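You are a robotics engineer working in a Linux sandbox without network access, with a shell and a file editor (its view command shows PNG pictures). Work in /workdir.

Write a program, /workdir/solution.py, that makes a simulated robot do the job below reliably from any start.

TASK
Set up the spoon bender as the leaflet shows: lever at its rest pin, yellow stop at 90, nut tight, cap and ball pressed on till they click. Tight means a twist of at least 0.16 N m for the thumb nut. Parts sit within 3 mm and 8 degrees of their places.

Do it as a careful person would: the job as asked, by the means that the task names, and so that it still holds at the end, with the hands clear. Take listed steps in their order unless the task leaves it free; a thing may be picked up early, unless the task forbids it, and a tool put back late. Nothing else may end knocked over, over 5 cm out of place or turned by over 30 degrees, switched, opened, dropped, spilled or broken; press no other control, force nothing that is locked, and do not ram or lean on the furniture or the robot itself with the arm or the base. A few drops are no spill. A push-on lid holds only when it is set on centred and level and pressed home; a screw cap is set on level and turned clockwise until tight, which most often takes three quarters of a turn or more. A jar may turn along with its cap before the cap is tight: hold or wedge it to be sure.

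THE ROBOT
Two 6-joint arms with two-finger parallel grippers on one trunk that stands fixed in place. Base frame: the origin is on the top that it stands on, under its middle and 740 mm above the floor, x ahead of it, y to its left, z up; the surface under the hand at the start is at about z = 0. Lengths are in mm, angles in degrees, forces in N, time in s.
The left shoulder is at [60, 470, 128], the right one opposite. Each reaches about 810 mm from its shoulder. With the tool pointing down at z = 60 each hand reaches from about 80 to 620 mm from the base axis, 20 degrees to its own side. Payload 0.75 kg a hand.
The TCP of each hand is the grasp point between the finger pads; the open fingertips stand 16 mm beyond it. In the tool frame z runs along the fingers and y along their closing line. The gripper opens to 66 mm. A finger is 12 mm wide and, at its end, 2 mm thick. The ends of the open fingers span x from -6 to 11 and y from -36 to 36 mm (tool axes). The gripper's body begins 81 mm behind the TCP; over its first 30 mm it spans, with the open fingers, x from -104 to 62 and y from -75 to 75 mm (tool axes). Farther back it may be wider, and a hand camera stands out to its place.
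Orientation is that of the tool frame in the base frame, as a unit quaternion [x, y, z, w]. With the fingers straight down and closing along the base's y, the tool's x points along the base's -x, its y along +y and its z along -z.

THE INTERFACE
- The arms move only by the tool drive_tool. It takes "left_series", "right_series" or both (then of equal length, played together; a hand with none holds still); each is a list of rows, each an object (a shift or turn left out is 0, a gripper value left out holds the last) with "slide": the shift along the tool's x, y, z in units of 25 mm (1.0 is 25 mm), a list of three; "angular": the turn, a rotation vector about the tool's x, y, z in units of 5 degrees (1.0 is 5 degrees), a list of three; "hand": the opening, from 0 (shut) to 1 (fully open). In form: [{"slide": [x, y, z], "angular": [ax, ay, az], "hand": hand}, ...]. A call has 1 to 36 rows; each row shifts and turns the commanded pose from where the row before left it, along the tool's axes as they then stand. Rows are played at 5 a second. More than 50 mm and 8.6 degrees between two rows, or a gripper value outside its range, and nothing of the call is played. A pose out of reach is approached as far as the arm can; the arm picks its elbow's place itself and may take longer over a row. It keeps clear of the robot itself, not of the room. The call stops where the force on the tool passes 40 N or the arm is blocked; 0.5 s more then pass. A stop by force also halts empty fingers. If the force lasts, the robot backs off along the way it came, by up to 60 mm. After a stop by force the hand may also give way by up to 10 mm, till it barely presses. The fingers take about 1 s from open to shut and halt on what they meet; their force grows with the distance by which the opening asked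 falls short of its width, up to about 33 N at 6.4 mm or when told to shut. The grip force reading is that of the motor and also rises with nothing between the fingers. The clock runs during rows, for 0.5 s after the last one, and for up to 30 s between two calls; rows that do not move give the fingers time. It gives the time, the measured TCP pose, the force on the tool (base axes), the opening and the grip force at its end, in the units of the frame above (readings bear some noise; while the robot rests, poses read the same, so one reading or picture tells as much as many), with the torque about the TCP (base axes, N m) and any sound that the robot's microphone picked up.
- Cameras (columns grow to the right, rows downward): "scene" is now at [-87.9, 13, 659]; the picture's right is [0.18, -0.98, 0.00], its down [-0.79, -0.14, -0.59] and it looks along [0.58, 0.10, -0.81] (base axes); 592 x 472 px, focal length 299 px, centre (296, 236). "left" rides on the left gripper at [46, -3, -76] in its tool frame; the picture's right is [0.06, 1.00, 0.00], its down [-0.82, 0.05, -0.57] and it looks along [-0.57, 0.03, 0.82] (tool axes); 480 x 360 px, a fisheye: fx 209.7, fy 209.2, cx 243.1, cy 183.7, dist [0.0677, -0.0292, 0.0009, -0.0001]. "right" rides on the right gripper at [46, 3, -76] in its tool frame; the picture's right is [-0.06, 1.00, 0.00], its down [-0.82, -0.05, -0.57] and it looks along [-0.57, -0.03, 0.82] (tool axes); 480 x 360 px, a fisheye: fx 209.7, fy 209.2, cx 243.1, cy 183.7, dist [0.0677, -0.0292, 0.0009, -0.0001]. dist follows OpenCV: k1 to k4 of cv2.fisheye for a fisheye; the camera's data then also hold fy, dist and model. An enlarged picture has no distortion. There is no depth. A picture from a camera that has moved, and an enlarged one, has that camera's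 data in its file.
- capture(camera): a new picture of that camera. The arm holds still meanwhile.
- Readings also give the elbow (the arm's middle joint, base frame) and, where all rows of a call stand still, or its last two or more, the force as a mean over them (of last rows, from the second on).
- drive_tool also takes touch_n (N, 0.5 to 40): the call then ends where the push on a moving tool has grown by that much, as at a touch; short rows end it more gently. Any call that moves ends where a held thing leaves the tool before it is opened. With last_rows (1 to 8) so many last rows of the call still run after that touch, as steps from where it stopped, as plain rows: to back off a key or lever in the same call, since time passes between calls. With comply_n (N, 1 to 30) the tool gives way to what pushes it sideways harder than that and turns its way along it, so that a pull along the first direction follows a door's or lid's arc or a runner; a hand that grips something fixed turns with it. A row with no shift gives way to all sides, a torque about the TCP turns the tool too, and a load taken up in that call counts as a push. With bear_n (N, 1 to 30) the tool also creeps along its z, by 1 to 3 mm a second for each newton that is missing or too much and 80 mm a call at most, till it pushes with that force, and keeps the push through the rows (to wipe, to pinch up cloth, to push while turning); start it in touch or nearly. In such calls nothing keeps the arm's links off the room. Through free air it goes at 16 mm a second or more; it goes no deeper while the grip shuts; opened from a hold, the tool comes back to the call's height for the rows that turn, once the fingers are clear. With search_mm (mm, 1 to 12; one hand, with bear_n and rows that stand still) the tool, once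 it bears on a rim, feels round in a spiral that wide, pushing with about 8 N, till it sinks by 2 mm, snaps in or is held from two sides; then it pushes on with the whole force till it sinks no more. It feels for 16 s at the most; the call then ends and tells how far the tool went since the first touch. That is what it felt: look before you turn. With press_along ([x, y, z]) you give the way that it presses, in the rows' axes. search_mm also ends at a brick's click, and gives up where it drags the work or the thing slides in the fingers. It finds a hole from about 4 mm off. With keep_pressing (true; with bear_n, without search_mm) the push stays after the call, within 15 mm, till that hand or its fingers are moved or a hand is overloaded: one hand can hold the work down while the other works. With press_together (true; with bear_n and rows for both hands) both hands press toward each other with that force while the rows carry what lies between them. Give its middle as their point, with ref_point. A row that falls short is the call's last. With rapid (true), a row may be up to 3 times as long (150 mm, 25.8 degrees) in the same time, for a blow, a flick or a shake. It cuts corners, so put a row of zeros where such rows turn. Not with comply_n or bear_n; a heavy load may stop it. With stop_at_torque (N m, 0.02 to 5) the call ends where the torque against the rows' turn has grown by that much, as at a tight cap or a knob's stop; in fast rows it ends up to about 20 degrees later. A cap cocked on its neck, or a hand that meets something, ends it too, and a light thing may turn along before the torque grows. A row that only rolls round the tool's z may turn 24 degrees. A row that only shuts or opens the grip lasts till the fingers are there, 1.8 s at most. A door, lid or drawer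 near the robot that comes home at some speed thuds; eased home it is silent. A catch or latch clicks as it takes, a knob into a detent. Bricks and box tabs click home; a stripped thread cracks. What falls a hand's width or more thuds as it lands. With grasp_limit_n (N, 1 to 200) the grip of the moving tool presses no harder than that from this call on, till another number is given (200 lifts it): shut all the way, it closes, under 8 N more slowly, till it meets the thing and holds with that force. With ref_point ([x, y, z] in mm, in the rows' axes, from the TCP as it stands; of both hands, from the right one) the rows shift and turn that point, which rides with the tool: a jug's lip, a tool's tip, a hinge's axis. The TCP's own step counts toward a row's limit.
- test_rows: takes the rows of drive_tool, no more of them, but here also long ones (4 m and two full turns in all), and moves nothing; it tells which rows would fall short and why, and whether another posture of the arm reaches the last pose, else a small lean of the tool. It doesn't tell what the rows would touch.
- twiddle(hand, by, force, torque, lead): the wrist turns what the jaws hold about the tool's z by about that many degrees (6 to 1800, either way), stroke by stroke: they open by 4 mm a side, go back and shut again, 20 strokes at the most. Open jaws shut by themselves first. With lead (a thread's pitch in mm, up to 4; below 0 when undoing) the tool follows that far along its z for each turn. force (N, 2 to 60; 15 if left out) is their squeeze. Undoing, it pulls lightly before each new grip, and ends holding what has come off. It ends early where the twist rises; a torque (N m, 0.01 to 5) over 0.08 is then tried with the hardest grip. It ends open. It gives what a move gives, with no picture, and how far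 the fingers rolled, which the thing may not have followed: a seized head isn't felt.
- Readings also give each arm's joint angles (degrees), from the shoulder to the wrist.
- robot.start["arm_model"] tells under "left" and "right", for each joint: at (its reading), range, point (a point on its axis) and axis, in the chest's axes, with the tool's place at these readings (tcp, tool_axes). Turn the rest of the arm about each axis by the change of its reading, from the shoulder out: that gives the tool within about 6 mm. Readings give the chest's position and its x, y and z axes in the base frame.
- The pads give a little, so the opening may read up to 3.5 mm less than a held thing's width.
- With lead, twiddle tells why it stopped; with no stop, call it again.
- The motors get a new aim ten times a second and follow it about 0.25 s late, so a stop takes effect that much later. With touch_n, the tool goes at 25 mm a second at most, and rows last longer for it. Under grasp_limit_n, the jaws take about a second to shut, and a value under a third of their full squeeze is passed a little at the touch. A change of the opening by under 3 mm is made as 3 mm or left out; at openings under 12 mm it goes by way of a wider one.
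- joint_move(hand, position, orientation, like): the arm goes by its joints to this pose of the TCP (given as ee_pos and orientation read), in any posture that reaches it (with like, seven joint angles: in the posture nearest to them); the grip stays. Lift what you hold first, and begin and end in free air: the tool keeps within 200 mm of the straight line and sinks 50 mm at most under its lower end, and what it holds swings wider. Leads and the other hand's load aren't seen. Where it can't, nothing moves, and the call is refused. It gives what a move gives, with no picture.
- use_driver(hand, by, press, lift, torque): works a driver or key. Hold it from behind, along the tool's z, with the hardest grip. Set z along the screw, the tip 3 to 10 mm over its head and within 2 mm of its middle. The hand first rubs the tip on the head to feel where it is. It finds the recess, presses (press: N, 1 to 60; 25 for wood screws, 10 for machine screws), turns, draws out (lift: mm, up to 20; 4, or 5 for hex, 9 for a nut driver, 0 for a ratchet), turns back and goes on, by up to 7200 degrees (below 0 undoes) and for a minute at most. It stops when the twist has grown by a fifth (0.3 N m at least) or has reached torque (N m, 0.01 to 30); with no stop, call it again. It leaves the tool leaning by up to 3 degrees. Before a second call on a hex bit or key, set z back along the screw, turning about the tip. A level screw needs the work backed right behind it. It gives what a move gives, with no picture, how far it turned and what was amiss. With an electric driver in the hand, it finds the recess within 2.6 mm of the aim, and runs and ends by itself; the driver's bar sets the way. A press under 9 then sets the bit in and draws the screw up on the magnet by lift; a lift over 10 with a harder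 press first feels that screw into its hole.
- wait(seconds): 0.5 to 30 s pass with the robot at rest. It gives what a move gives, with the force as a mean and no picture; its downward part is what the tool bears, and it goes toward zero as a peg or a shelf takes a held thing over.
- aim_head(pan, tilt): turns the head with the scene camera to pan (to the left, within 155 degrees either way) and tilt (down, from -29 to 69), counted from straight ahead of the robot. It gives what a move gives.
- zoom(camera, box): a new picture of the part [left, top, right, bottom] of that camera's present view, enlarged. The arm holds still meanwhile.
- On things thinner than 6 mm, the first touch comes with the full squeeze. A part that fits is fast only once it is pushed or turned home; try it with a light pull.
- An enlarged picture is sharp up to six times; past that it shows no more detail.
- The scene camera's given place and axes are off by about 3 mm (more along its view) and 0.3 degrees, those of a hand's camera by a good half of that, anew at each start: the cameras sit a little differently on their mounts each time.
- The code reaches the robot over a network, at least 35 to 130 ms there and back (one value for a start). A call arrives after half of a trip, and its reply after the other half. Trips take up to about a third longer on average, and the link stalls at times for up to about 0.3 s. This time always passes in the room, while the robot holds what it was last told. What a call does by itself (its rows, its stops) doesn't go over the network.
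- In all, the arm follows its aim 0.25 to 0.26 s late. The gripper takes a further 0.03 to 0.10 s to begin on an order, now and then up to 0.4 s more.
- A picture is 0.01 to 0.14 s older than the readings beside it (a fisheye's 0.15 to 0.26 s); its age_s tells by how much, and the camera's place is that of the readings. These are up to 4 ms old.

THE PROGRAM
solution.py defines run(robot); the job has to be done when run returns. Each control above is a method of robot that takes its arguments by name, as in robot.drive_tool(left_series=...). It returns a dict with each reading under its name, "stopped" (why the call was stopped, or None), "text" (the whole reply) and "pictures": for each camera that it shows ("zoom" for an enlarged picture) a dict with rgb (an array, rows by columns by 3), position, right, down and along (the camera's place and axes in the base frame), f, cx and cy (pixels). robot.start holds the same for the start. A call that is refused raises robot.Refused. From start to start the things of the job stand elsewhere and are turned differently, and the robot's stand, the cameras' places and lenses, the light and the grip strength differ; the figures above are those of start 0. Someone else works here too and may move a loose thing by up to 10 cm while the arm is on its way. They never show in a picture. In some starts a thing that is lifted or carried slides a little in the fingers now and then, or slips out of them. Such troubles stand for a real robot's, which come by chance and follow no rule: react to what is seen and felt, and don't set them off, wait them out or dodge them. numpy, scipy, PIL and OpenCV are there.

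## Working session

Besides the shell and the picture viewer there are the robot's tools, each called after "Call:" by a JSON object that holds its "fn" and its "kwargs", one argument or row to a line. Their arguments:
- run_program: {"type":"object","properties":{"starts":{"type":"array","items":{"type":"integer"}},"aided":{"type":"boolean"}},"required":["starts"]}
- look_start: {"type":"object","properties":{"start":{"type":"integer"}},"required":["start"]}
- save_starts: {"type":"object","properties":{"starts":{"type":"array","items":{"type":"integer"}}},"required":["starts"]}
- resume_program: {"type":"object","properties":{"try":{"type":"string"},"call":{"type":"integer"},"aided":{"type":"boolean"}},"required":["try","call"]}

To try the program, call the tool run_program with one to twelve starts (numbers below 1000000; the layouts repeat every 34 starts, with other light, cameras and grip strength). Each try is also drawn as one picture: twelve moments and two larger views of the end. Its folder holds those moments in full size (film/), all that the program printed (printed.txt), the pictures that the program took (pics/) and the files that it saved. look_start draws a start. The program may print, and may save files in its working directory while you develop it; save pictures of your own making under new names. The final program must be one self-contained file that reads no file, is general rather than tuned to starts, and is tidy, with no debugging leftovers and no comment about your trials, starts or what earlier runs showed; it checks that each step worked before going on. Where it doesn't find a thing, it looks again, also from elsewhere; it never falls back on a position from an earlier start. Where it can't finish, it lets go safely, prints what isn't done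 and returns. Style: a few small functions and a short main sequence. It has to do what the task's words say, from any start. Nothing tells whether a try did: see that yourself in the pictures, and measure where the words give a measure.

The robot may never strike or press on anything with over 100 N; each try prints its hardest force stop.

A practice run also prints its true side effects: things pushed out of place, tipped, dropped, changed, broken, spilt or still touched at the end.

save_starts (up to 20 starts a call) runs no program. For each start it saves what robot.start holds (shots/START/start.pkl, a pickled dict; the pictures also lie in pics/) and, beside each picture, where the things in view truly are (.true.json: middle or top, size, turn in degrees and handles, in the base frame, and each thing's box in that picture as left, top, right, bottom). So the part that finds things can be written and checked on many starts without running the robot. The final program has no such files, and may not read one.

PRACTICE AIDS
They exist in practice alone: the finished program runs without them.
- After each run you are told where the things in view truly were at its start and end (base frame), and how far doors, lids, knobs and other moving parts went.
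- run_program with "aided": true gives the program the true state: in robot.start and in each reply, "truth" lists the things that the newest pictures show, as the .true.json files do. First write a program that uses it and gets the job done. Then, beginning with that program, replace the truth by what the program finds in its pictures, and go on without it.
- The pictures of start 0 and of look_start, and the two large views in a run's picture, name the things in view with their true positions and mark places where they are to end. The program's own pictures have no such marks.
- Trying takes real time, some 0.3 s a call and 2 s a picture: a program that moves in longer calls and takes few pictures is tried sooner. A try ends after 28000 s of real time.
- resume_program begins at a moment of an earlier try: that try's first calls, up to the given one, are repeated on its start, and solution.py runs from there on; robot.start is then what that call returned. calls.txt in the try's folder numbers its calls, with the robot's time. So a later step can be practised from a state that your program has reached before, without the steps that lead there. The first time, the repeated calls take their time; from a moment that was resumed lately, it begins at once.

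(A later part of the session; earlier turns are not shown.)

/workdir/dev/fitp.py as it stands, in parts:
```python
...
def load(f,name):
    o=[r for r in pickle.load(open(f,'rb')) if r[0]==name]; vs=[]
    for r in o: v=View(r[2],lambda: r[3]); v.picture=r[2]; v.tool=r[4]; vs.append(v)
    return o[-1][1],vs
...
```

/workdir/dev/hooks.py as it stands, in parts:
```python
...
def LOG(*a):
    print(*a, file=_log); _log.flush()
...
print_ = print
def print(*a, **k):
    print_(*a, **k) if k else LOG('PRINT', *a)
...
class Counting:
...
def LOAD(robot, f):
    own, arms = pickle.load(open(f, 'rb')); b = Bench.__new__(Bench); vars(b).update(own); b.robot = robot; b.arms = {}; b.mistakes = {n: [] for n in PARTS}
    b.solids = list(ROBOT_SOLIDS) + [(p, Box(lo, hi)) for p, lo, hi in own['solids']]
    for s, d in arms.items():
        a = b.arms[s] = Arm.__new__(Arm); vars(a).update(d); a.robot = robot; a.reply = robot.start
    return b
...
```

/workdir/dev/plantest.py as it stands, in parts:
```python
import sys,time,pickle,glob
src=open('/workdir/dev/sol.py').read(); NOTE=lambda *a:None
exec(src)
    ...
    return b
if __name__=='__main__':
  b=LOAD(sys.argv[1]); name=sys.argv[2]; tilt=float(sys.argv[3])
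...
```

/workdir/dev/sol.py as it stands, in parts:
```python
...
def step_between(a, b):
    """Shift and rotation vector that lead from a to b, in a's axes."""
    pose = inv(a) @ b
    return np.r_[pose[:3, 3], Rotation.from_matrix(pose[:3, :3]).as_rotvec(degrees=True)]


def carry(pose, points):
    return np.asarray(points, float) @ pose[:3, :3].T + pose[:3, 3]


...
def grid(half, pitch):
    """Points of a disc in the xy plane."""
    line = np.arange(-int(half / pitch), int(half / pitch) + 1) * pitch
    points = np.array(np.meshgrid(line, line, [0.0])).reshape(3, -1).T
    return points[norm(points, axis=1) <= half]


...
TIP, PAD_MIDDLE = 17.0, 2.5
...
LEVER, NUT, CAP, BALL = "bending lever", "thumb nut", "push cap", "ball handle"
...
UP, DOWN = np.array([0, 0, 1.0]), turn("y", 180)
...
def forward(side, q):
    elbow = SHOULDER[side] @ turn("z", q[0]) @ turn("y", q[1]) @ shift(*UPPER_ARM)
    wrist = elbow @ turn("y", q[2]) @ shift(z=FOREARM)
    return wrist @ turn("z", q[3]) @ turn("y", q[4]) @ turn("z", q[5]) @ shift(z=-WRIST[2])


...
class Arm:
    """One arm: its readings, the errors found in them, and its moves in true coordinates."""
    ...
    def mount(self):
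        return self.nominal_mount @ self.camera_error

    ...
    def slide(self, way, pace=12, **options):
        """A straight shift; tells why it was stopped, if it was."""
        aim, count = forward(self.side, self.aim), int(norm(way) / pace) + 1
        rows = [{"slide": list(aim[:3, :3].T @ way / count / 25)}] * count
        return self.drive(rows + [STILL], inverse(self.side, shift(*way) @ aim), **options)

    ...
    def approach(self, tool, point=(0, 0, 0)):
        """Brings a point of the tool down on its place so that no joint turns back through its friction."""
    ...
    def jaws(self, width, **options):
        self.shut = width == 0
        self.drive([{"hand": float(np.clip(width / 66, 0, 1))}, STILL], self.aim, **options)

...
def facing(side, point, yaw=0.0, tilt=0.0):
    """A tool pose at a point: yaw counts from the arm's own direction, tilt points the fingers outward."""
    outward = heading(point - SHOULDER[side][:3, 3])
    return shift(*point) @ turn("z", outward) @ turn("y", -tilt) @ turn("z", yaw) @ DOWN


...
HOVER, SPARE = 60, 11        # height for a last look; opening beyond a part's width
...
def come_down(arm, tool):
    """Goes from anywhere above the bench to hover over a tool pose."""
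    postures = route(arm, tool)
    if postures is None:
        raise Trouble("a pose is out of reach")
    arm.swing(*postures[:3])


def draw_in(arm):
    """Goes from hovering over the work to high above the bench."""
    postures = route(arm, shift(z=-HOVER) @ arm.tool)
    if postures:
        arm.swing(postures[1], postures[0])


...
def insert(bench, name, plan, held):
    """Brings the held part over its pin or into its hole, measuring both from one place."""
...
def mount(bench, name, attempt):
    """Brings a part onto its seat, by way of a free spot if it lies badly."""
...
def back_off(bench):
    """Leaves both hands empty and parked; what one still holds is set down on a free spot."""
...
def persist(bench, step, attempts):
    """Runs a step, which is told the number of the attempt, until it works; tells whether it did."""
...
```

```bash
cd /workdir; cat dev/src/i_job.py; cat dev/hooks.py dev/build.sh dev/sum.py dev/x1.py dev/none.py
```

```text
# ---------------------------------------------------------------- the job

PITCH, TIGHT = 1.5, 0.3      # the nut's thread; the twist in N m that it is given
AT_REST = -0.4               # the lever's angle at its rest pin


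def pull_up(arm):
    """Turns the seated nut slowly with a firm grip; tells whether it got tight."""
    arm.roll(5, 2)
    friction = arm.twist
    arm.jaws(0, grasp_limit_n=200)
    for _ in range(12):
        arm.roll(2.5, 1.3)
        NOTE("  tight %.1f %.1f" % (arm.q[5], arm.aim[5] - arm.q[5]), friction, arm.twist, arm.width)
        if arm.twist - friction > TIGHT:
            return True
    return False


def tighten(arm):
    """Spins the gripped nut down stroke by stroke and pulls it up; tells whether it got tight."""
    place = arm.tool[:3, 3] + UP
    for _ in range(16):
        before = arm.q[5]
        seated = arm.roll(150 - before, 15, stop_at_torque=0.12)
        NOTE("  stroke %.0f" % (arm.q[5] - before), arm.twist, arm.tool[:3, 3] - place, arm.width)
        place[2] -= PITCH * (arm.q[5] - before) / 360
        arm.relax()
        arm.jaws(42)
        arm.roll(-150 - arm.q[5], 22)
        arm.slide(place - arm.tool[:3, 3])
        if seated and pull_up(arm):
            return True
        arm.jaws(0, grasp_limit_n=12)
        if not arm.holding:
            break
    return False


def press(bench, arm, name):
    """Pushes on a part's top with the shut fingertips, ever harder, until it clicks."""
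    tip, top = [PAD_MIDDLE, 0, TIP], carry(bench.poses[name], PARTS[name].height * UP)
    arm.jaws(0)
    arm.approach(shift(*top + 4 * UP - carry(arm.tool, tip)) @ arm.tool, tip)
    for way, pace in [(4, 5)] * 8 + [(40, 6), (45, 11)]:
        arm.slide(-way * UP, pace)
        NOTE("  press", carry(arm.tool, tip) - top, arm.reply["left_ft_force"])
        if arm.clicked or norm(carry(arm.tool, tip) - top) > 8:
            break
    arm.relax()
    arm.slide(40 * UP, pace=15)
    arm.jaws(66)


def fit_part(bench, name, plan):
    """Puts a part on, unless it is on already, makes it fast and checks that it sits."""
    arm = plan.arm
    if off_seat(bench, name) < PARTS[name].loose:
        grasp(bench, name, plan)
        arm.slide(-8 * UP)
    else:
        insert(bench, name, plan, take(bench, name, plan))
    tight = name != NUT or tighten(arm)
    let_go(bench, arm, name, bench.seat(name))
    find_on_seat(bench, arm, name)
    if name in (CAP, BALL) and not arm.clicked and off_seat(bench, name) < PARTS[name].depth:
        press(bench, arm, name)
        find_on_seat(bench, arm, name)
    draw_in(arm)
    if off_seat(bench, name) > 4 or not tight or name in (CAP, BALL) and not arm.clicked:
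        raise Trouble(f"the {name} is not fast on its seat")


def locate(bench, name, attempt):
    """Finds a part; after failed attempts it is also sought on its seat and from the hands."""
    if attempt:
        bench.poses.pop(name, None)
    plan = attempt % 2 and plan_fitting(bench, name, bench.seat(name))
    if plan:
        come_down(plan.arm, bench.seat(name) @ plan.hold)
        find_on_seat(bench, plan.arm, name)
        draw_in(plan.arm)
    if name not in bench.poses:
        survey(bench)
        if name not in bench.poses or len(bench.mistakes[name]) > 1:
            scout(bench, name)
    if name not in bench.poses:
        raise Trouble(f"the {name} is not found")


def mount(bench, name, attempt):
    """Brings a part onto its seat, by way of a free spot if it lies badly."""
    locate(bench, name, attempt)
    for _ in range(5):
        plan = plan_fitting(bench, name, bench.poses[name])
        if plan:
            fit_part(bench, name, plan)
            bench.loose.remove(name)
            return
        plan = plan_moving(bench, name, bench.poses[name])
        if plan is None:
            break
        set_down(bench, name, plan, take(bench, name, plan))
        park(plan.arm)
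    bench.mistakes[name].append(bench.poses[name])
    raise Trouble(f"no hand can get at the {name}")


def swing_lever(bench, arm, angle):
    """Turns the gripped lever round its post."""
    goal = heading(carry(inv(bench.plate), arm.tool[:3, 3])) + angle
    for _ in range(20):
        point = carry(inv(bench.plate), arm.tool[:3, 3])
        left = np.clip(goal - heading(point), -6, 6)
        if abs(left) < 0.15:
            break
        arm.slide(bench.plate[:3, :3] @ (carry(turn("z", left), point) - point))


def rest_lever(bench):
    """Checks that the lever lies at its rest pin, and leads it there by its far end if not."""
    arm = bench.arms["left"]
    name, height, width = (LEVER, 22, 10) if BALL in bench.loose else (BALL, 43.5, 33)
    hold = min((shift(145, 0, height) @ turn("z", spin) @ DOWN @ shift(-PAD_MIDDLE, 0, 7 - TIP) for spin in (90, 270)),
               key=lambda hold: tightness(bench, arm, bench.poses[LEVER] @ hold, width + SPARE, name))
    arm.jaws(66)
    come_down(arm, bench.poses[LEVER] @ hold)
    for _ in range(4):
        seat = sight_seat(bench, arm, BALL, arm.look(bench.seat(BALL)[:3, 3], 70))
        error = heading((inv(bench.plate) @ bench.poses[LEVER])[:2, 0]) - AT_REST
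        if abs(error) < 0.5:
            return draw_in(arm)
        tool = seat @ inv(PARTS[BALL].seat) @ hold
        arm.jaws(width + SPARE)
        arm.approach(shift(z=26) @ tool)
        lower(arm, tool, [0, 0, 0])
        arm.jaws(0, grasp_limit_n=15)
        swing_lever(bench, arm, -error)
        let_go(bench, arm, LEVER, bench.poses[LEVER] @ turn("z", -error))
    raise Trouble("the lever is not at its rest pin")


def back_off(bench):
    """Leaves both hands empty and parked; what one still holds is set down on a free spot."""
    for arm in bench.arms.values():
        if arm.tool[2, 3] < 150:
            arm.slide((165 - arm.tool[2, 3]) * UP, pace=15)
        if arm.holding:
            tool = facing(arm.side, free_spot(bench, None) + (TIP + 2) * UP)
            come_down(arm, shift(z=20) @ tool)
            lower(arm, tool, [0, 0, 0])
            arm.jaws(arm.width + SPARE)
            arm.slide(110 * UP, pace=15)
        park(arm)


def persist(bench, step, attempts):
    """Runs a step, which is told the number of the attempt, until it works; tells whether it did."""
    for attempt in range(attempts):
        try:
            if attempt:
                back_off(bench)
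            step(attempt)
            return True
        except (Trouble, bench.robot.Refused) as trouble:
            print(trouble)
    return False


def assemble(bench):
    """Does the leaflet's steps in their order; gives what is not done."""
    if not persist(bench, lambda _: calibrate(bench), 3):
        return list(PARTS)
    find_furniture(bench)
    rested = True
    for name in PARTS:
        if not persist(bench, lambda attempt: mount(bench, name, attempt), 10):
            break
        if name in (LEVER, NUT, BALL) or not bench.loose:
            rested = persist(bench, lambda _: rest_lever(bench), 3)
    return bench.loose + ["lever at its rest pin"] * (not rested)


def run(robot):
    bench = Bench(robot)
    undone = assemble(bench)
    persist(bench, lambda _: back_off(bench), 3)
    print("Not done: " + ", ".join(undone) if undone else "The spoon bender is set up.")

import pickle, time, traceback
np.set_printoptions(suppress=True, linewidth=200, precision=2)
np.random.seed(0)
_log = open('log.txt', 'w')
def LOG(*a):
    print(*a, file=_log); _log.flush()
NOTE = LOG
_vi = View.__init__; _count = [0]; _last = {}
def _vinit(self, picture, *a):
    _vi(self, picture, *a); self.picture = picture; _count[0] += 1; self.k = _count[0]
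View.__init__ = _vinit
_refine = refine; _fits = []
def refine(views, shape, *a, **k):
    f = _refine(views, shape, *a, **k); _fits.append((views, shape, f)); del _fits[:-40]; return f
def SHOW(tag, pose):
    for views, shape, f in _fits[::-1]:
        if np.allclose(f.pose, pose):
            for v in views:
                im = np.clip(v.picture['rgb'], 0, 255).astype(np.uint8).copy()
                for p in v.outline(shape, pose)[1]:
                    if abs(p).max() < 3000: cv2.circle(im, tuple(int(c) for c in np.round(p * 16)), 16, (255, 0, 255), -1, cv2.LINE_AA, 4)
                cv2.imwrite('v%03d_%s.jpg' % (v.k, tag.replace(' ', '_')), im[..., ::-1])
                pickle.dump(dict(picture=v.picture, pose=v.pose, fit=pose), open('v%03d.pkl' % v.k, 'wb'))
            return 'v%d sup %.2f' % (views[0].k, f.support)
    return '?'
def wrap(fn):
    def deco(g):
        old = globals()[fn]; globals()[fn] = lambda *a, **k: g(old, *a, **k)
    return deco
@wrap('best_fit')
def _(old, view, name, guesses, rise, *a):
    f = old(view, name, guesses, rise, *a)
    if rise > 1 and f.pose is not None: LOG('  close', SHOW('close_' + name, f.pose))
    return f
@wrap('look_closely')
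def _(old, bench, arm, name):
    g = bench.poses[name]; old(bench, arm, name); LOG('  moved', bench.poses[name][:3, 3] - g[:3, 3], step_between(g, bench.poses[name])[3:])
@wrap('held_pose')
def _(old, arm, name, guess):
    try: h = old(arm, name, guess)
    except Trouble:
        if _fits: LOG('  held?', SHOW('lost_' + name, _fits[-1][2].pose), arm.width)
        raise
    LOG('  held', SHOW('held_' + name, arm.tool @ h), h[:3, 3], step_between(guess, h), 'w', arm.width); return h
@wrap('survey')
def _(old, bench):
    old(bench); names = bench.loose; LOG('survey', {k.split()[-1] if k != 'angle stop' else 'angle': (*p[:3, 3].round().astype(int).tolist(), round(lean(p[:3, 2]))) for k, p in bench.poses.items() if k in names}, len(bench.clutter))
@wrap('calibrate')
def _(old, b):
    old(b); LOG('cal', b.errors[:12], b.errors[12:24], b.errors[24:], b.plate[:2, 3], heading(b.plate[:2, 0]))
def truths(robot, cam='scene'):
    r = robot.capture(camera=cam)
    return [] if 'truth' not in r else r['truth']['things'] if isinstance(r['truth'], dict) else r['truth']
print_ = print
def print(*a, **k):
    print_(*a, **k) if k else LOG('PRINT', *a)
@wrap('mount')
def _(old, b, name, attempt):
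    LOG('==', name, attempt, 't', b.arms['left'].reply['time_s']); old(b, name, attempt)
@wrap('take')
def _(old, b, name, plan):
    LOG(' take', plan.arm.side, 'w', plan.width, 'slant %.0f' % lean(-plan.hold[:3, 2]), 'tilt %.0f' % lean(-(b.poses[name] @ plan.hold)[:3, 2]), 'to', plan.goal[:3, 3], round(lean(plan.goal[:3, 2]))); return old(b, name, plan)
class Counting:
    def __init__(self, robot): self._r, self.n, self.start, self.Refused = robot, 0, robot.start, robot.Refused
    def __getattr__(self, k):
        f = getattr(self._r, k)
        def g(**a):
            self.n += 1; r = f(**a)
            extra = {k[:60]: str(v)[:70] for k, v in r.items() if k == 'heard' or any(w in k for w in ('leant', 'out of reach', 'stopped in', 'touch'))}
            if extra: LOG('   #', self.n, extra)
            return r
        return g
def SAVE(b, tag):
    arms = {s: {k: v for k, v in vars(a).items() if k not in ('robot', 'reply')} for s, a in b.arms.items()}
    own = {k: v for k, v in vars(b).items() if k in ('head_error', 'plate', 'first_plate', 'errors', 'poses', 'clutter', 'loose')}
    own['solids'] = [(p, s.low, s.high) for p, s in b.solids[3:]]
    pickle.dump((own, arms), open('state_%d.pkl' % b.robot.n, 'wb')); LOG('state', b.robot.n, tag)
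def LOAD(robot, f):
    own, arms = pickle.load(open(f, 'rb')); b = Bench.__new__(Bench); vars(b).update(own); b.robot = robot; b.arms = {}; b.mistakes = {n: [] for n in PARTS}
    b.solids = list(ROBOT_SOLIDS) + [(p, Box(lo, hi)) for p, lo, hi in own['solids']]
    for s, d in arms.items():
        a = b.arms[s] = Arm.__new__(Arm); vars(a).update(d); a.robot = robot; a.reply = robot.start
    return b
@wrap('mount')
def _(old, b, name, attempt):
    SAVE(b, name); old(b, name, attempt)
@wrap('run')
def _(old, robot):
    try:
        old(Counting(robot))
        if 'truth' in robot.start: JUDGE(robot)
    except Exception: LOG(traceback.format_exc()[-900:]); print_('FAILED')

def JUDGE(robot):
    robot.capture(camera='scene'); r = robot.zoom(camera='scene', box=[220, 150, 420, 310])
    t = truths(robot); pickle.dump(t, open('truth_end.pkl', 'wb'))
#!/bin/bash
# usage: build.sh [harness.py]  -> solution.py
cd /workdir; cat dev/src/*.py > dev/sol.py
if [ -n "$1" ]; then cat dev/sol.py dev/hooks.py "$1" > solution.py; else cp dev/sol.py solution.py; fi
python3 -m py_compile solution.py && rm -rf __pycache__
"""Compact summary of runs: python3 dev/sum.py 022 023 ..."""
import sys,glob,re,pickle,os,numpy as np
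def judge(t):
    d={x['name']:x for x in t}
    try:
        c=lambda n:np.array(d[n]['centre'])
        p=c('forming die'); a=c('angle stop')-p; b=c('tall stop')-p
        v=a-b; yaw=np.arctan2(v[1],v[0])-np.arctan2(61.1+36,-22.2+42)
        R=np.array([[np.cos(yaw),np.sin(yaw),0],[-np.sin(yaw),np.cos(yaw),0],[0,0,1]])
        want={'spacer ring':(0,0,34),'bending lever':(71.5,0,60),'forming die':(0,0,60),'thumb nut':(0,0,84.5),'roller':(37.5,0,60),'push cap':(37.5,0,81),'ball handle':(145,0,73),'angle stop':(-22.2,61.1,35),'tall stop':(-42,-36,43)}
        return ' '.join('%s %.1f'%(n.split()[0][:4],np.linalg.norm(R@(c(n)-p*[1,1,0])-w)) if n in d else n+'?' for n,w in want.items())
    except KeyError as e: return 'missing %s'%e
def short(s):
    s=re.sub(r"[{}']|the commanded.*|stopped in row \d+ \(\w+ hand\):?|heard.: |\(the readings.*|a move was cut short: ","",s)
    for a,b in (('the torque grew by the amount asked','tq'),('the held thing left the tool','DROP'),('tool went since the first touch','went'),('the force on the tool passed its limit at','F'),('it sank and bears again, or is held from two sides','sank'),('the ','')): s=s.replace(a,b)
    return re.sub(r' +',' ',s).strip(' ;:')[:70]
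for a in sys.argv[1:]:
  for r in sorted(glob.glob('/workdir/runs/%s*'%a)):
    print('#####',r.split('/')[-1]); out=''
    L=open(r+'/log.txt').read().split('\n')
    for i,l in enumerate(L):
        s=l.strip()
        if s.startswith('=='): cur=s; out+='\n'+s[3:].replace(' t ',' @').split('.')[0]+':'
        elif s.startswith('take'): m=s.split(); out+=' <%s %s/%s>'%(m[1][0],m[5],m[7])
        elif s.startswith('held v'):
            n=[float(x) for x in re.findall(r'-?\d+\.?\d*',s.split(']')[1])]; sup=float(s.split()[3])
            out+=' h%.0f'%np.linalg.norm(n[:3])+('(%.2f)'%sup if sup<0.6 else '')+('r%.0f'%np.linalg.norm(n[3:6]) if np.linalg.norm(n[3:6])>4 else '')
        elif s.startswith('close') and float(s.split()[-1])<0.6: out+=' c(%s %s)'%(s.split()[1],s.split()[-1])
        elif s.startswith('stuck'): n=[float(x) for x in re.findall(r'-?\d+\.?\d*',s.split(']')[0])]; out+=' S%.1f'%n[2]+('~%.0f'%np.hypot(*n[:2]) if np.hypot(*n[:2])>2 else '')
        elif s.startswith('stroke'): out+='|' if int(s.split()[1])>290 else '|'+s.split()[1]
        elif s.startswith('tight') and not L[i+1].strip().startswith('tight'): m=s.split(); out+=' T(%s,%s,%s)'%(m[1],m[3],m[4])
        elif s.startswith('press') and not L[i+1].strip().startswith('press') and 'snap' not in L[i+1]: out+=' P'+s[5:].replace('  ',' ')
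        elif s.startswith('lever'): m=s.split(); out+=' L%s'%m[1]+('(%s)'%m[-1] if float(m[-1])<0.45 else '')
        elif s.startswith('seat'): n=[float(x) for x in re.findall(r'-?\d+\.?\d*',s)]; out+=' z%.1f'%n[2]+('~%.0f'%np.hypot(*n[:2]) if np.hypot(*n[:2])>1.5 else '')
        elif s.startswith('#'): out+=' #'+short(s[2:])
        elif s.startswith('PRINT'): out+=' !!'+short(s[6:])
        elif s.startswith('survey') and ('ring' not in s or len(re.findall(r"\(",s))<9): out+=' V'+str([m for m in re.findall(r"'(\w+)': (\(.*?\))",s) if m[0] in cur or m[0]=='stop' and 'tall' in cur][-1 if 'tall' in cur else 0:][:1]).replace(' ','').replace("'",'')
        elif s.startswith(('File','Trace')) or 'Error' in s: out+='\n'+s
    print(out.strip())
    if os.path.exists(r+'/truth_end.pkl') and 'Not done' not in out: print('JUDGE',judge(pickle.load(open(r+'/truth_end.pkl','rb'))))
def resume(robot,f):
    b=LOAD(Counting(robot),f)
    try:
        for name in list(b.loose):
            if not persist(b, lambda attempt: mount(b, name, attempt), 10): break
            if name in (LEVER, NUT, BALL) or not b.loose: persist(b, lambda _: rest_lever(b), 3)
        back_off(b); JUDGE(robot)
    except Exception: LOG(traceback.format_exc()[-600:]); print_('FAILED')
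```

```bash
cd /workdir; python3 dev/sum.py 023; ls runs | tail -20
```

```text
##### 023_start0
spacer ring 0 @32: <l 0/0> h3 h1 S-0.3 z-0.1
bending lever 0 @135: <l 0/0> h1 h1 S-1.1 z0.2 L2.09 L-0.38
forming die 0 @217: <l 0/0> h2 h1 S-0.1 z0.5
thumb nut 0 @266: <l 0/0> h2 h1 S9.1|105|||||| #257 : tq|255 T(-118.5,0.09,0.49) z1.1 L-0.44
roller 0 @447: <l 0/0> h1 L-0.42(0.35) h0 S-0.5 L-0.47 z0.6
push cap 0 @494: <l 0/0> h1 L-0.48(0.37) h1 S0.4 L-0.40(0.37) z0.8 #372 snap P [ 3.06 -3.54 -0.71] [-3.6, 4.3, 23.7] L-0.46 z0.2
ball handle 0 @563: <l 60/25> h2(0.55) h0(0.47) <l 0/0> h3 L-0.28 h1 S3.4 L-1.17 z0.3 P [ 2.48 -1.78 0.95] [-4.6, 5.9, 30.8] #464 : F 47 N P [ 4.04 -1.62 2.03] [-1.1, 1.6, 1.9] #465 : F 49 N P [ 5.11 -2.15 2.1 ] [-1.5, 3.2, 2.0] L-0.39 z0.5 !!ball handle is not fast on its seat
ball handle 1 @691: L0.34(0.25) !!lever is not seen on its post
ball handle 2 @700: V[(handle,(355,40,0,0))] !!no hand can get at ball handle
ball handle 3 @700: L-0.24(0.40) z1.0 L-0.24(0.43) z0.3 #524 snap, : F 48 N P [ 0.08 -2.87 1.01] [0.3, 1.4, -0.2] L0.07(0.42) z-0.5 L0.04(0.41)
angle stop 0 @769: <r 0/0> h1 h0 <l 0/0> h1 h1 S1.1 z2.0
tall stop 0 @868: <r 15/15> !!fingers met something beside tall stop #619 right hand out of reach, approached as far as arm can: row 6 (row 
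tall stop 1 @889: c(v101 0.12) z14.5~2 V[(stop,(592,-156,-1,0))] <r 15/15> h2 h1 <l 0/0> h2 h3 S-2.6~3 z0.3 L-0.02(0.38) !!The spoon bender is set up.
JUDGE spac 0.0 bend 0.5 form 0.0 thum 0.5 roll 0.5 push 0.5 ball 0.3 angl 0.2 tall 0.1
##### 023_start2
spacer ring 0 @30: <l 0/0> h1 h1 S0.2 z-0.1
bending lever 0 @126: <l 0/0> h1 h1 S-0.9 z0.1 L2.85 L-0.26
forming die 0 @225: <l 0/0> h1 h0 S-0.0 z0.4
thumb nut 0 @270: <l 0/0> h1 h0 S7.8|112|||||| #260 : tq|244 T(-129.1,0.1,0.56) z0.3 L-0.29
roller 0 @452: <l 0/0> h2 L-0.43 h1 S-0.2 L-0.32 z1.0
push cap 0 @502: <l 0/0> h2 L-0.29 h0 S5.4~4 #352 left went: [0.1, 0.0, -1.1] S3.5~4 L-0.11 c(v61 0.52) z2.0~4 P [ 4.05 -6.03 3.71] [0.8, -4.1, 13.6] L-0.17 c(v63 0.50) z8.6~2 !!push cap is not fast on its seat
push cap 1 @585: L-0.09 c(v65 0.42) z3.6~4 <l 0/0> c(v67 0.33) !!push cap is not where it was seen
push cap 2 @602: V[] !!push cap is not found
push cap 3 @643: L-0.08 c(v82 0.39) z-0.6~4 V[] !!push cap is not found
push cap 4 @724: V[] !!push cap is not found
push cap 5 @793: L0.02 c(v112 0.42) z0.2~4 <l 0/0> c(v114 0.30) !!push cap is not where it was seen
push cap 6 @836: V[] !!push cap is not found
push cap 7 @877: L-0.08 c(v129 0.38) z3.8~4 V[] !!push cap is not found
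push cap 8 @958: V[] !!push cap is not found
push cap 9 @1026: L0.01 c(v159 0.36) z1.7~4 V[] !!push cap is not found !!Not done: push cap, ball handle, angle stop, tall stop
##### 023_start3
spacer ring 0 @31: <l 0/0> h2 h1 S-0.2 z-0.6
bending lever 0 @139: <l 0/0> h2 h0 S30.6~3 #111 left went: [1.4, 2.6, -29.6], : sank S-2.0~4 z0.2 L9.19 L-1.02 L-0.57
forming die 0 @255: <l 0/0> #177 left hand out of reach, approached as far as arm can: "row 1 (row  !!fingers met something beside forming die
forming die 1 @276: c(v36 0.24) z-0.3 V[(die,(216,430,0,0))] <l 0/0> h1 h0 S-0.8 z-0.3
thumb nut 0 @338: <l 0/0> h1 h1 S7.4|91|| #272 : DROP|||| #301 : tq|279 T(-141.7,0.06,0.39) z-0.1 L-0.57
roller 0 @521: <l 0/0> h3 L-0.58 h1 S-0.3 L-0.68 z0.6
push cap 0 @575: <r 0/0> h1 h0 <l 0/0> h1 L-0.61 h1 S0.1 L-0.63(0.34) z2.0 #439 snap P [ 1.46 0.08 -1.92] [-3.1, 3.2, 21.4] L-0.67(0.35) z-0.1
ball handle 0 @689: <r 55/26> h1 h1 <l 0/0> h2 L-0.66 h2 S0.0 L-0.57(0.29) z0.3 #530 snap P [ 1.06 -1.54 -0.1 ] [-3.9, 6.0, 30.1] L-0.15(0.32) z-0.7 L0.05(0.39)
angle stop 0 @824: <r 5/5> h2 h0 <l 0/0> h1 h1 S0.7 z1.7
tall stop 0 @923: <r 10/10> c(v99 0.40) !!tall stop is not where it was seen #615 right hand out of reach, approached as far as arm can: row 4 (row 
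tall stop 1 @934: c(v100 0.07) z10.4 V[(stop,(580,-159,58,180))] <r 150/30> c(v104 0.52) !!tall stop is not where it should be in hand
tall stop 2 @949: V[(stop,(184,-7,12,90))] <r 60/33> c(v108 0.58) h3 h1 <l 0/0> h2 h1 S-0.3 z1.3 L0.09(0.39) !!The spoon bender is set up.
JUDGE spac 0.0 bend 0.5 form 0.0 thum 0.5 roll 1.0 push 0.5 ball 0.3 angl 0.2 tall 0.1
##### 023_start4
spacer ring 0 @28: <l 0/0> #49 : F 50 N !!fingers met something beside spacer ring
spacer ring 1 @106: c(v16 0.15) z37.8~2 <l 0/0> #77 : F 42 N h2 h0 S-1.1 z-1.8
bending lever 0 @210: <l 0/0> h1 h3 S-0.9 z0.3 L4.21 L-0.23
forming die 0 @299: <l 0/0> h1 h1 S-0.3 z0.1
thumb nut 0 @344: <l 0/0> h1(0.59) h2 S5.8|97|||||| #291 : tq|288 T(-116.1,0.03,0.09) #311 : tq|41 T(-126.4,0.01,0.37) z-0.1 L-0.23
roller 0 @541: <l 0/0> h1 L-0.23 h1 S-0.6 L-0.33 z0.6
push cap 0 @587: <l 0/0> h2 L-0.08 h1 S0.4 L-0.23 z0.8 #422 snap P [ 1.78 -0.57 -0.25] [-5.5, 4.9, 28.8] L0.22 z-0.1
ball handle 0 @649: <l 55/25> h1 !!a pose is out of reach
ball handle 1 @703: L0.12 c(v72 0.16) z19.8~3 V[(handle,(204,29,11,81))] <r 40/41> h2 h1 <l 0/0> h4 L0.18 h1 S0.7 L0.29(0.29) z0.2 #557 snap P [ 1.44 -1.74 0.92] [-4.2, 4.8, 25.9] L0.66(0.32) z-1.0 L0.84(0.42) L-0.85(0.40)
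angle stop 0 @880: <l 15/15> h1 h2 S1.8 z1.9
tall stop 0 @933: <r 25/25> h1 h4r4 <l 0/0> h2 h2 S-1.6~3 z-0.0 L-0.87(0.41) !!The spoon bender is set up.
JUDGE spac 0.0 bend 1.0 form 0.0 thum 0.5 roll 0.5 push 1.0 ball 1.7 angl 0.2 tall 0.1
014_start4
014_start5
014_start6
014_start7
014_start8
014_start9
015_start10
016_start10
017_start1
017_start10
018_start1
019_start1
020_start1
021_start1
022_start1
022_start2
023_start0
023_start2
023_start3
023_start4
```

```bash
cd /workdir; ls runs/023_start2 | grep -v '^v' | head -30; head -c 1500 runs/023_start2/calls.txt; echo; sed -n 345,362p runs/023_start2/calls.txt | cut -c1-300; grep -n -A14 "push cap 0" runs/023_start2/log.txt | cut -c1-200
```

```text
calls.txt
film
film.png
log.txt
pics
printed.txt
solution.py
state_150.pkl
state_189.pkl
state_284.pkl
state_29.pkl
state_323.pkl
state_375.pkl
state_383.pkl
state_419.pkl
state_460.pkl
state_496.pkl
state_504.pkl
state_540.pkl
state_581.pkl
state_617.pkl
state_75.pkl
truth_end.pkl
1 1.6 s drive_tool
2 3.2 s drive_tool
3 4.5 s aim_head
4 4.5 s capture
5 4.7 s zoom
6 8.2 s drive_tool
7 8.3 s zoom
8 9.8 s drive_tool
9 13.4 s drive_tool
10 13.5 s zoom
11 16.6 s drive_tool
12 16.6 s zoom
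13 19.9 s drive_tool
14 20.0 s zoom
15 22.9 s drive_tool
16 23.0 s zoom
17 25.3 s drive_tool
18 25.4 s zoom
19 30.9 s drive_tool
20 32.3 s drive_tool
21 32.4 s zoom
22 34.0 s drive_tool
23 38.4 s drive_tool
24 38.5 s zoom
25 40.8 s drive_tool
26 40.9 s zoom
27 44.4 s drive_tool
28 44.5 s zoom
29 49.2 s drive_tool
30 51.1 s capture
31 51.2 s zoom
32 51.4 s zoom
33 51.5 s zoom
34 51.6 s zoom
35 51.7 s zoom
36 51.8 s zoom
37 82.8 s drive_tool
38 86.2 s drive_tool
39 86.3 s zoom
40 87.8 s drive_tool
41 89.0 s drive_tool
42 90.0 s drive_tool
43 91.1 s drive_tool
44 92.0 s drive_tool
45 93.1 s drive_tool
46 94.1 s drive_tool
47 95.2 s drive_tool
48 96.4 s drive_tool
49 98.2 s drive_tool
50 98.3 s zoom
51 101.0 s drive_tool
52 105.4 s drive_tool
53 105.5 s zoom
54 105.6 s zoom
55 105.8 s zoom
56 107.1 s drive_tool
57 108.1 s drive_tool
58 109.1 s drive_tool
59 110.3 s drive_tool
60 111.3 s drive_tool
61 112.3 s drive_tool
62 113.3 s drive_tool
63 114.3 s drive_tool
64 115.4 s drive_tool
65 116.4 s drive_tool
66 117.4 s drive_tool
67 118.4 s drive_tool
68 119.4 s drive_tool
69 120.4 s drive_tool
70 121.4 s drive_tool
71 122.6 s drive_tool
72 124.4 s drive_tool
73 124.5 s zoom
74 124.6 s zoom
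75 126.8 s drive_tool
76 128.3 s drive_tool
77 136.1 s drive_tool
78 136.2 s zoom
79 138.3 
345 535.0 s drive_tool
346 536.0 s drive_tool
347 537.0 s drive_tool
348 538.0 s drive_tool
349 539.0 s drive_tool
350 540.0 s drive_tool
351 541.0 s drive_tool
352 557.9 s drive_tool
353 558.9 s drive_tool
354 559.9 s drive_tool
355 561.1 s drive_tool
356 562.9 s drive_tool
357 563.0 s zoom
358 563.1 s zoom
359 565.0 s drive_tool
360 566.2 s drive_tool
361 567.4 s drive_tool
362 568.6 s drive_tool
80:== push cap 0 t 502.9
81- take left w 18 slant 0 tilt 0 to [275.04  92.9   72.94] 0
82-  close v56 sup 0.84
83-  moved [-0.68  2.18 -0.14] [0.02 0.01 0.  ]
84-  held v57 sup 0.87 [ 2.03 -0.17 19.96] [ 1.   -0.63  1.28  0.29 -0.5   0.  ] w 16.9
85-  lever -0.29 v59 sup 0.51
86-  held v60 sup 0.76 [ 2.04 -0.12 19.87] [-0.01  0.05  0.08 -0.57 -0.3  -0.  ] w 16.9
87-  entry [ 0.39 -0.08 11.47] [ 0.04 -0.14 -0.29]
88-  stuck [ 0.56 -3.79  5.42] [-2.0, 0.2, 14.9] 16.9
89-   # 352 {'the left tool went since the first touch': '[0.1, 0.0, -1.1]'}
90-  stuck [ 0.66 -3.77  3.46] [-1.4, 8.5, 20.7] 16.9
91-  lever -0.11 v62 sup 0.47
92-  close v61 sup 0.52
93-  seat [ 3.71 -0.21  2.   -0.01  0.    0.  ]
94-  press [ 1.51 -2.52  4.87] [-1.1, -1.6, 7.9]
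```

```bash
cd /workdir; cat >> dev/hooks.py <<'E'
_drives = []
_drive = Arm.drive
def _dr(self, rows, aim, **o):
    r = _drive(self, rows, aim, **o)
    _drives.append(dict(n=getattr(self.robot, 'n', 0), side=self.side, aim=self.aim.copy(), q=self.q.copy(), off=self.offsets.copy(), F=self.reply[self.side + '_ft_force'], T=self.reply[self.side + '_ft_torque'], w=self.width, stop=r, o=o, rows=len(rows), heard=self.reply.get('heard')))
    if len(_drives) % 10 == 0: pickle.dump(_drives, open('drives.pkl', 'wb'))
    return r
Arm.drive = _dr
E
cat > /tmp/h.py <<'E'
def run(robot):
    b=LOAD(Counting(robot),'/workdir/runs/023_start2/state_323.pkl')
    try:
        persist(b, lambda attempt: mount(b, CAP, attempt), 1)
        back_off(b)
        # press on the plate at a few places
        arm=b.arms['left']
        for p in ([60,70,0],[-60,80,0]):
            tool=facing('left', carry(b.plate,p)+(TIP+2)*UP)
            arm.jaws(0); come_down(arm,tool); arm.approach(tool)
            for k in range(8):
                arm.slide(-3*UP); LOG(arm.tool[:3,3]-tool[:3,3], arm.reply['left_ft_force'], arm.aim-arm.q)
            for k in range(8):
                arm.slide(3*UP); LOG(arm.tool[:3,3]-tool[:3,3], arm.reply['left_ft_force'], arm.aim-arm.q)
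            arm.slide(HOVER*UP); draw_in(arm)
    except Exception: LOG(traceback.format_exc()[-600:]); print_('FAILED')
    pickle.dump(_drives, open('drives.pkl', 'wb'))
E
dev/build.sh /tmp/h.py
```

```text
(no output)
```

Call:
{"fn": "resume_program", "kwargs": {
  "try": "023_start2",
  "call": 323,
  "aided": true
}}

```text
start 2: the program ran to its end; ended at 652 s after 106 calls; force stops 1, the hardest at 44 N; side effects: none; picture: runs/024_start2/film.png
truly, at the start (base frame, mm): spacer ring middle [206.0, 421.0, 4.0], turned -53.0 degrees; bending lever middle [263.0, -54.0, 22.0], turned 0.0 degrees; forming die middle [108.0, 138.0, 12.0], turned -32.0 degrees; roller middle [420.0, 172.0, 12.0], turned 147.0 degrees; tall stop middle [418.0, -50.0, 29.0], turned 2.0 degrees; angle stop middle [277.0, -161.0, 21.0], turned -47.0 degrees; thumb nut middle [219.0, 266.0, 12.0], turned 36.0 degrees; push cap middle [120.0, -46.0, 8.0], turned 88.0 degrees; ball handle middle [176.0, 16.0, 15.0], turned 179.0 degrees; leaflet middle [574.0, -540.0, 133.0], turned -90.0 degrees; long tube middle [330.0, -340.0, 10.0], turned 0.0 degrees; long tube middle [350.0, -280.0, 10.0], turned 0.0 degrees; short tube middle [430.0, -220.0, 10.0], turned 0.0 degrees; short tube middle [310.0, -220.0, 10.0], turned 0.0 degrees; clamp bar middle [320.0, -740.0, 6.0], turned -90.0 degrees; locating stop middle [392.0, -807.0, 29.0], turned -90.0 degrees
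truly, at the end (base frame, mm): spacer ring middle [275.0, 130.0, 34.0], turned 35.0 degrees; bending lever middle [275.0, 59.0, 60.0], turned -90.0 degrees; forming die middle [275.0, 130.0, 60.0], turned 51.0 degrees; roller middle [275.0, 93.0, 60.0], turned -166.0 degrees; tall stop middle [418.0, -50.0, 29.0], turned 2.0 degrees; angle stop middle [277.0, -161.0, 21.0], turned -47.0 degrees; thumb nut middle [275.0, 130.0, 85.0], turned 8.0 degrees; push cap middle [277.0, 93.0, 87.0], turned 170.0 degrees; ball handle middle [176.0, 16.0, 15.0], turned 179.0 degrees; long tube middle [330.0, -340.0, 10.0], turned 0.0 degrees; long tube middle [350.0, -280.0, 10.0], turned 0.0 degrees; leaflet middle [562.0, 104.0, 133.0], turned -90.0 degrees; short tube middle [310.0, -220.0, 10.0], turned 0.0 degrees; leaflet middle [574.0, -540.0, 133.0], turned -90.0 degrees; short tube middle [430.0, -220.0, 10.0], turned 0.0 degrees; clamp bar middle [320.0, -740.0, 6.0], turned -90.0 degrees
```

```bash
cd /workdir; cat runs/024_start2/log.txt | cut -c1-170; cat > dev/stiff.py <<'E'
import sys,pickle,numpy as np
sys.path.insert(0,'/workdir/dev'); from sol import *
np.set_printoptions(suppress=True, linewidth=200, precision=3)
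def jac(side,q):
    T=forward(side,q); J=[]
    for d in np.eye(6)*1e-3:
        s=step_between(T,forward(side,q+d)); J.append(np.r_[T[:3,:3]@s[:3],T[:3,:3]@s[3:]]*1e3)
    return np.array(J).T   # mm/deg, deg/deg
if __name__=='__main__':
  D=[d for f in sys.argv[1:] for d in pickle.load(open(f,'rb'))]
  for side in ('left','right'):
    X=[];Y=[]
    for d in D:
        if d['side']!=side or d['stop']: continue
        J=jac(side,d['q']); tau=J[:3].T@np.array(d['F'])/1000*180/np.pi+J[3:].T@np.array(d['T'])
        X.append(d['aim']-d['q']);Y.append(tau)
    if len(X)<10: continue
    X=np.array(X);Y=np.array(Y)
    for j in range(6):
        A=np.c_[X[:,j],np.ones(len(X))]; c=np.linalg.lstsq(A,Y[:,j],rcond=None)[0]; r=Y[:,j]-A@c
        print(side,j,'K Nm/deg, off',c,'res',r.std().round(3),'range',X[:,j].min().round(2),X[:,j].max().round(2),Y[:,j].min().round(2),Y[:,j].max().round(2))
    import matplotlib; matplotlib.use('Agg'); import matplotlib.pyplot as P
    f,a=P.subplots(2,3,figsize=(12,7))
    for j in range(6): a.flat[j].plot(X[:,j],Y[:,j],'.-',lw=.3); a.flat[j].grid()
    f.savefig('/workdir/view/stiff_%s.png'%side,dpi=80)
E
python3 dev/stiff.py runs/024_start2/drives.pkl
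```

```text
state 0 push cap
== push cap 0 t 502.9
 take left w 18 slant 0 tilt 0 to [275.04  92.9   72.94] 0
  close v1 sup 0.83
  moved [-0.98  1.99  0.38] [-0.01  0.01 -0.  ]
  held v2 sup 0.84 [ 2.73  0.01 19.97] [ 0.86 -0.35  0.93 -0.31 -0.15  0.  ] w 16.9
  lever -0.35 v4 sup 0.52
  held v5 sup 0.75 [ 2.85  0.07 19.95] [-0.12  0.06  0.02 -0.08 -0.93  0.  ] w 16.9
  entry [-0.17 -0.05 11.78] [-0.35 -0.74 -0.29]
  stuck [ 0.95 -4.58  6.79] [-1.9, -2.3, 17.0] 16.9
   # 30 {'the left tool went since the first touch': '[-0.5, 1.8, -2.6]'}
  stuck [ 0.4  -2.62  3.77] [1.0, -1.2, 16.9] 16.9
  lever -0.46 v7 sup 0.50
  close v6 sup 0.57
  seat [ 2.65 -0.68  4.81  0.    0.01  0.  ]
  press [ 2.05 -0.97  2.46] [0.6, 0.0, 5.3]
  press [ 3.72 -1.86  2.08] [-0.2, -1.0, 11.7]
  press [ 6.11 -3.16  1.75] [2.2, -2.2, 13.7]
  press [ 7.15 -4.18  1.56] [1.1, -0.1, 16.7]
  lever -0.49 v9 sup 0.50
  close v8 sup 0.56
  seat [ 0.63  3.47  6.78  0.   -0.01 -0.  ]
PRINT the push cap is not fast on its seat
[-0.77  0.51 -0.93] [-2.7, 0.9, 7.6] [ 0.69 -1.1  -1.6  -0.4  -0.48  0.28]
[-0.75  0.52 -0.93] [-1.1, -0.5, 11.6] [ 0.66 -0.84 -1.46 -0.34 -0.77  0.23]
[-0.77  0.53 -0.96] [-1.5, 1.7, 16.2] [ 0.62 -0.6  -1.26 -0.25 -1.13  0.17]
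[-0.78  0.52 -0.99] [-4.6, 3.8, 18.4] [ 0.6  -0.39 -1.02 -0.21 -1.56  0.19]
[-0.8   0.63 -0.95] [-4.1, 4.1, 20.7] [ 0.59 -0.02 -1.05 -0.21 -1.68  0.15]
[-0.81  0.61 -0.92] [-4.1, 5.0, 23.9] [ 0.59  0.29 -0.98 -0.22 -1.89  0.18]
[-0.86  0.7  -0.91] [-5.9, 5.8, 27.3] [ 0.57  0.68 -1.05 -0.18 -1.98  0.16]
[-0.85  0.7  -0.92] [-5.2, 7.0, 29.9] [ 0.57  0.94 -0.89 -0.18 -2.32  0.05]
[-0.85  0.7  -0.92] [-6.3, 7.3, 27.5] [ 0.57  0.72 -1.13 -0.16 -1.87  0.02]
[-0.83  0.72 -0.83] [-5.4, 6.1, 22.9] [ 0.55  0.52 -1.37 -0.13 -1.42 -0.02]
[-0.83  0.73 -0.83] [-7.4, 7.7, 17.6] [ 0.55  0.27 -1.54 -0.11 -1.07 -0.05]
[-0.81  0.63 -0.84] [-6.0, 5.9, 13.4] [ 0.55 -0.03 -1.62 -0.08 -0.82 -0.08]
[-0.82  0.65 -0.85] [-6.0, 4.4, 11.2] [ 0.56 -0.31 -1.75 -0.1  -0.54 -0.16]
[-0.81  0.64 -0.88] [-4.5, 4.1, 8.4] [ 0.56 -0.57 -1.92 -0.08 -0.21 -0.2 ]
[-0.68  0.47 -0.92] [-4.6, 3.6, 5.4] [ 0.55 -1.05 -1.69 -0.06 -0.33 -0.22]
[-0.68  0.58 -0.91] [-2.2, 0.7, 2.0] [ 0.55 -1.25 -1.95 -0.05  0.08 -0.26]
[-0.63 -0.26 -1.49] [0.1, -0.7, 6.9] [ 0.46 -1.24 -0.86 -0.79 -0.88  0.61]
[-0.54 -0.22 -1.52] [-0.1, -1.5, 10.7] [ 0.41 -0.95 -0.67 -0.72 -1.3   0.56]
[-0.66 -0.15 -1.48] [-2.9, 1.1, 15.6] [ 0.4  -0.52 -0.67 -0.71 -1.49  0.59]
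[-0.65 -0.17 -1.45] [-3.9, 2.9, 19.1] [ 0.4  -0.16 -0.57 -0.74 -1.79  0.58]
[-0.7  -0.07 -1.44] [-5.1, 3.3, 24.5] [ 0.38  0.22 -0.5  -0.72 -2.08  0.61]
[-0.68 -0.11 -1.44] [-6.5, 5.5, 29.8] [ 0.37  0.54 -0.33 -0.73 -2.5   0.65]
[-0.71 -0.09 -1.52] [-8.2, 7.4, 36.1] [ 0.36  0.86 -0.19 -0.73 -2.89  0.63]
   # 96 {'stopped in row 2 (left hand)': 'the force on the tool passed its limit at 44 N (the readings are from '}
[-1.11 -0.19 -1.36] [-2.0, 0.3, -0.9] [ 0.  -0.9 -0.5  0.   0.   0. ]
[-2.24  1.17 -1.22] [-1.7, 1.3, -1.1] [-0.03 -1.14 -0.75  0.02  0.   -0.05]
[-2.94  1.59 -0.64] [-1.1, 1.3, -2.1] [-0.   -1.45 -0.8   0.03 -0.04 -0.12]
[-3.57  2.15  0.41] [-0.3, 1.2, -3.1] [-0.   -1.69 -0.85  0.05 -0.13 -0.16]
[-3.5   2.16  3.44] [0.5, -0.5, -2.4] [-0.01 -1.67 -0.88  0.06 -0.11 -0.19]
[-3.36  2.08  6.42] [-0.8, -0.1, -3.6] [-0.02 -1.67 -0.87  0.11 -0.12 -0.23]
[-3.23  2.09  9.73] [0.9, -1.5, -3.1] [-0.05 -1.68 -0.79  0.15 -0.26 -0.27]
[-3.39  1.93 12.49] [0.2, -0.5, -3.0] [-0.03 -1.66 -0.86  0.19 -0.18 -0.29]
[-3.18  2.15 15.21] [0.3, -0.5, -3.3] [-0.06 -1.64 -0.95  0.19 -0.07 -0.33]
left 0 K Nm/deg, off [-0.514 -0.02 ] res 0.299 range -0.55 1.57 -1.15 0.87
left 1 K Nm/deg, off [-3.645 -6.557] res 1.853 range -3.13 0.94 -13.14 1.64
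left 2 K Nm/deg, off [-0.267 -1.535] res 1.724 range -2.2 1.4 -5.43 1.43
left 3 K Nm/deg, off [ 0.017 -0.125] res 0.188 range -1.89 0.68 -0.72 0.35
left 4 K Nm/deg, off [-1.072 -0.545] res 0.688 range -2.89 0.24 -1.64 3.06
left 5 K Nm/deg, off [-0.086 -0.03 ] res 0.054 range -0.97 1.18 -0.16 0.1Traceback (most recent call last):
  File "/workdir/dev/stiff.py", line 22, in <module>
    import matplotlib; matplotlib.use('Agg'); import matplotlib.pyplot as P
    ^^^^^^^^^^^^^^^^^
ModuleNotFoundError: No module named 'matplotlib'
```

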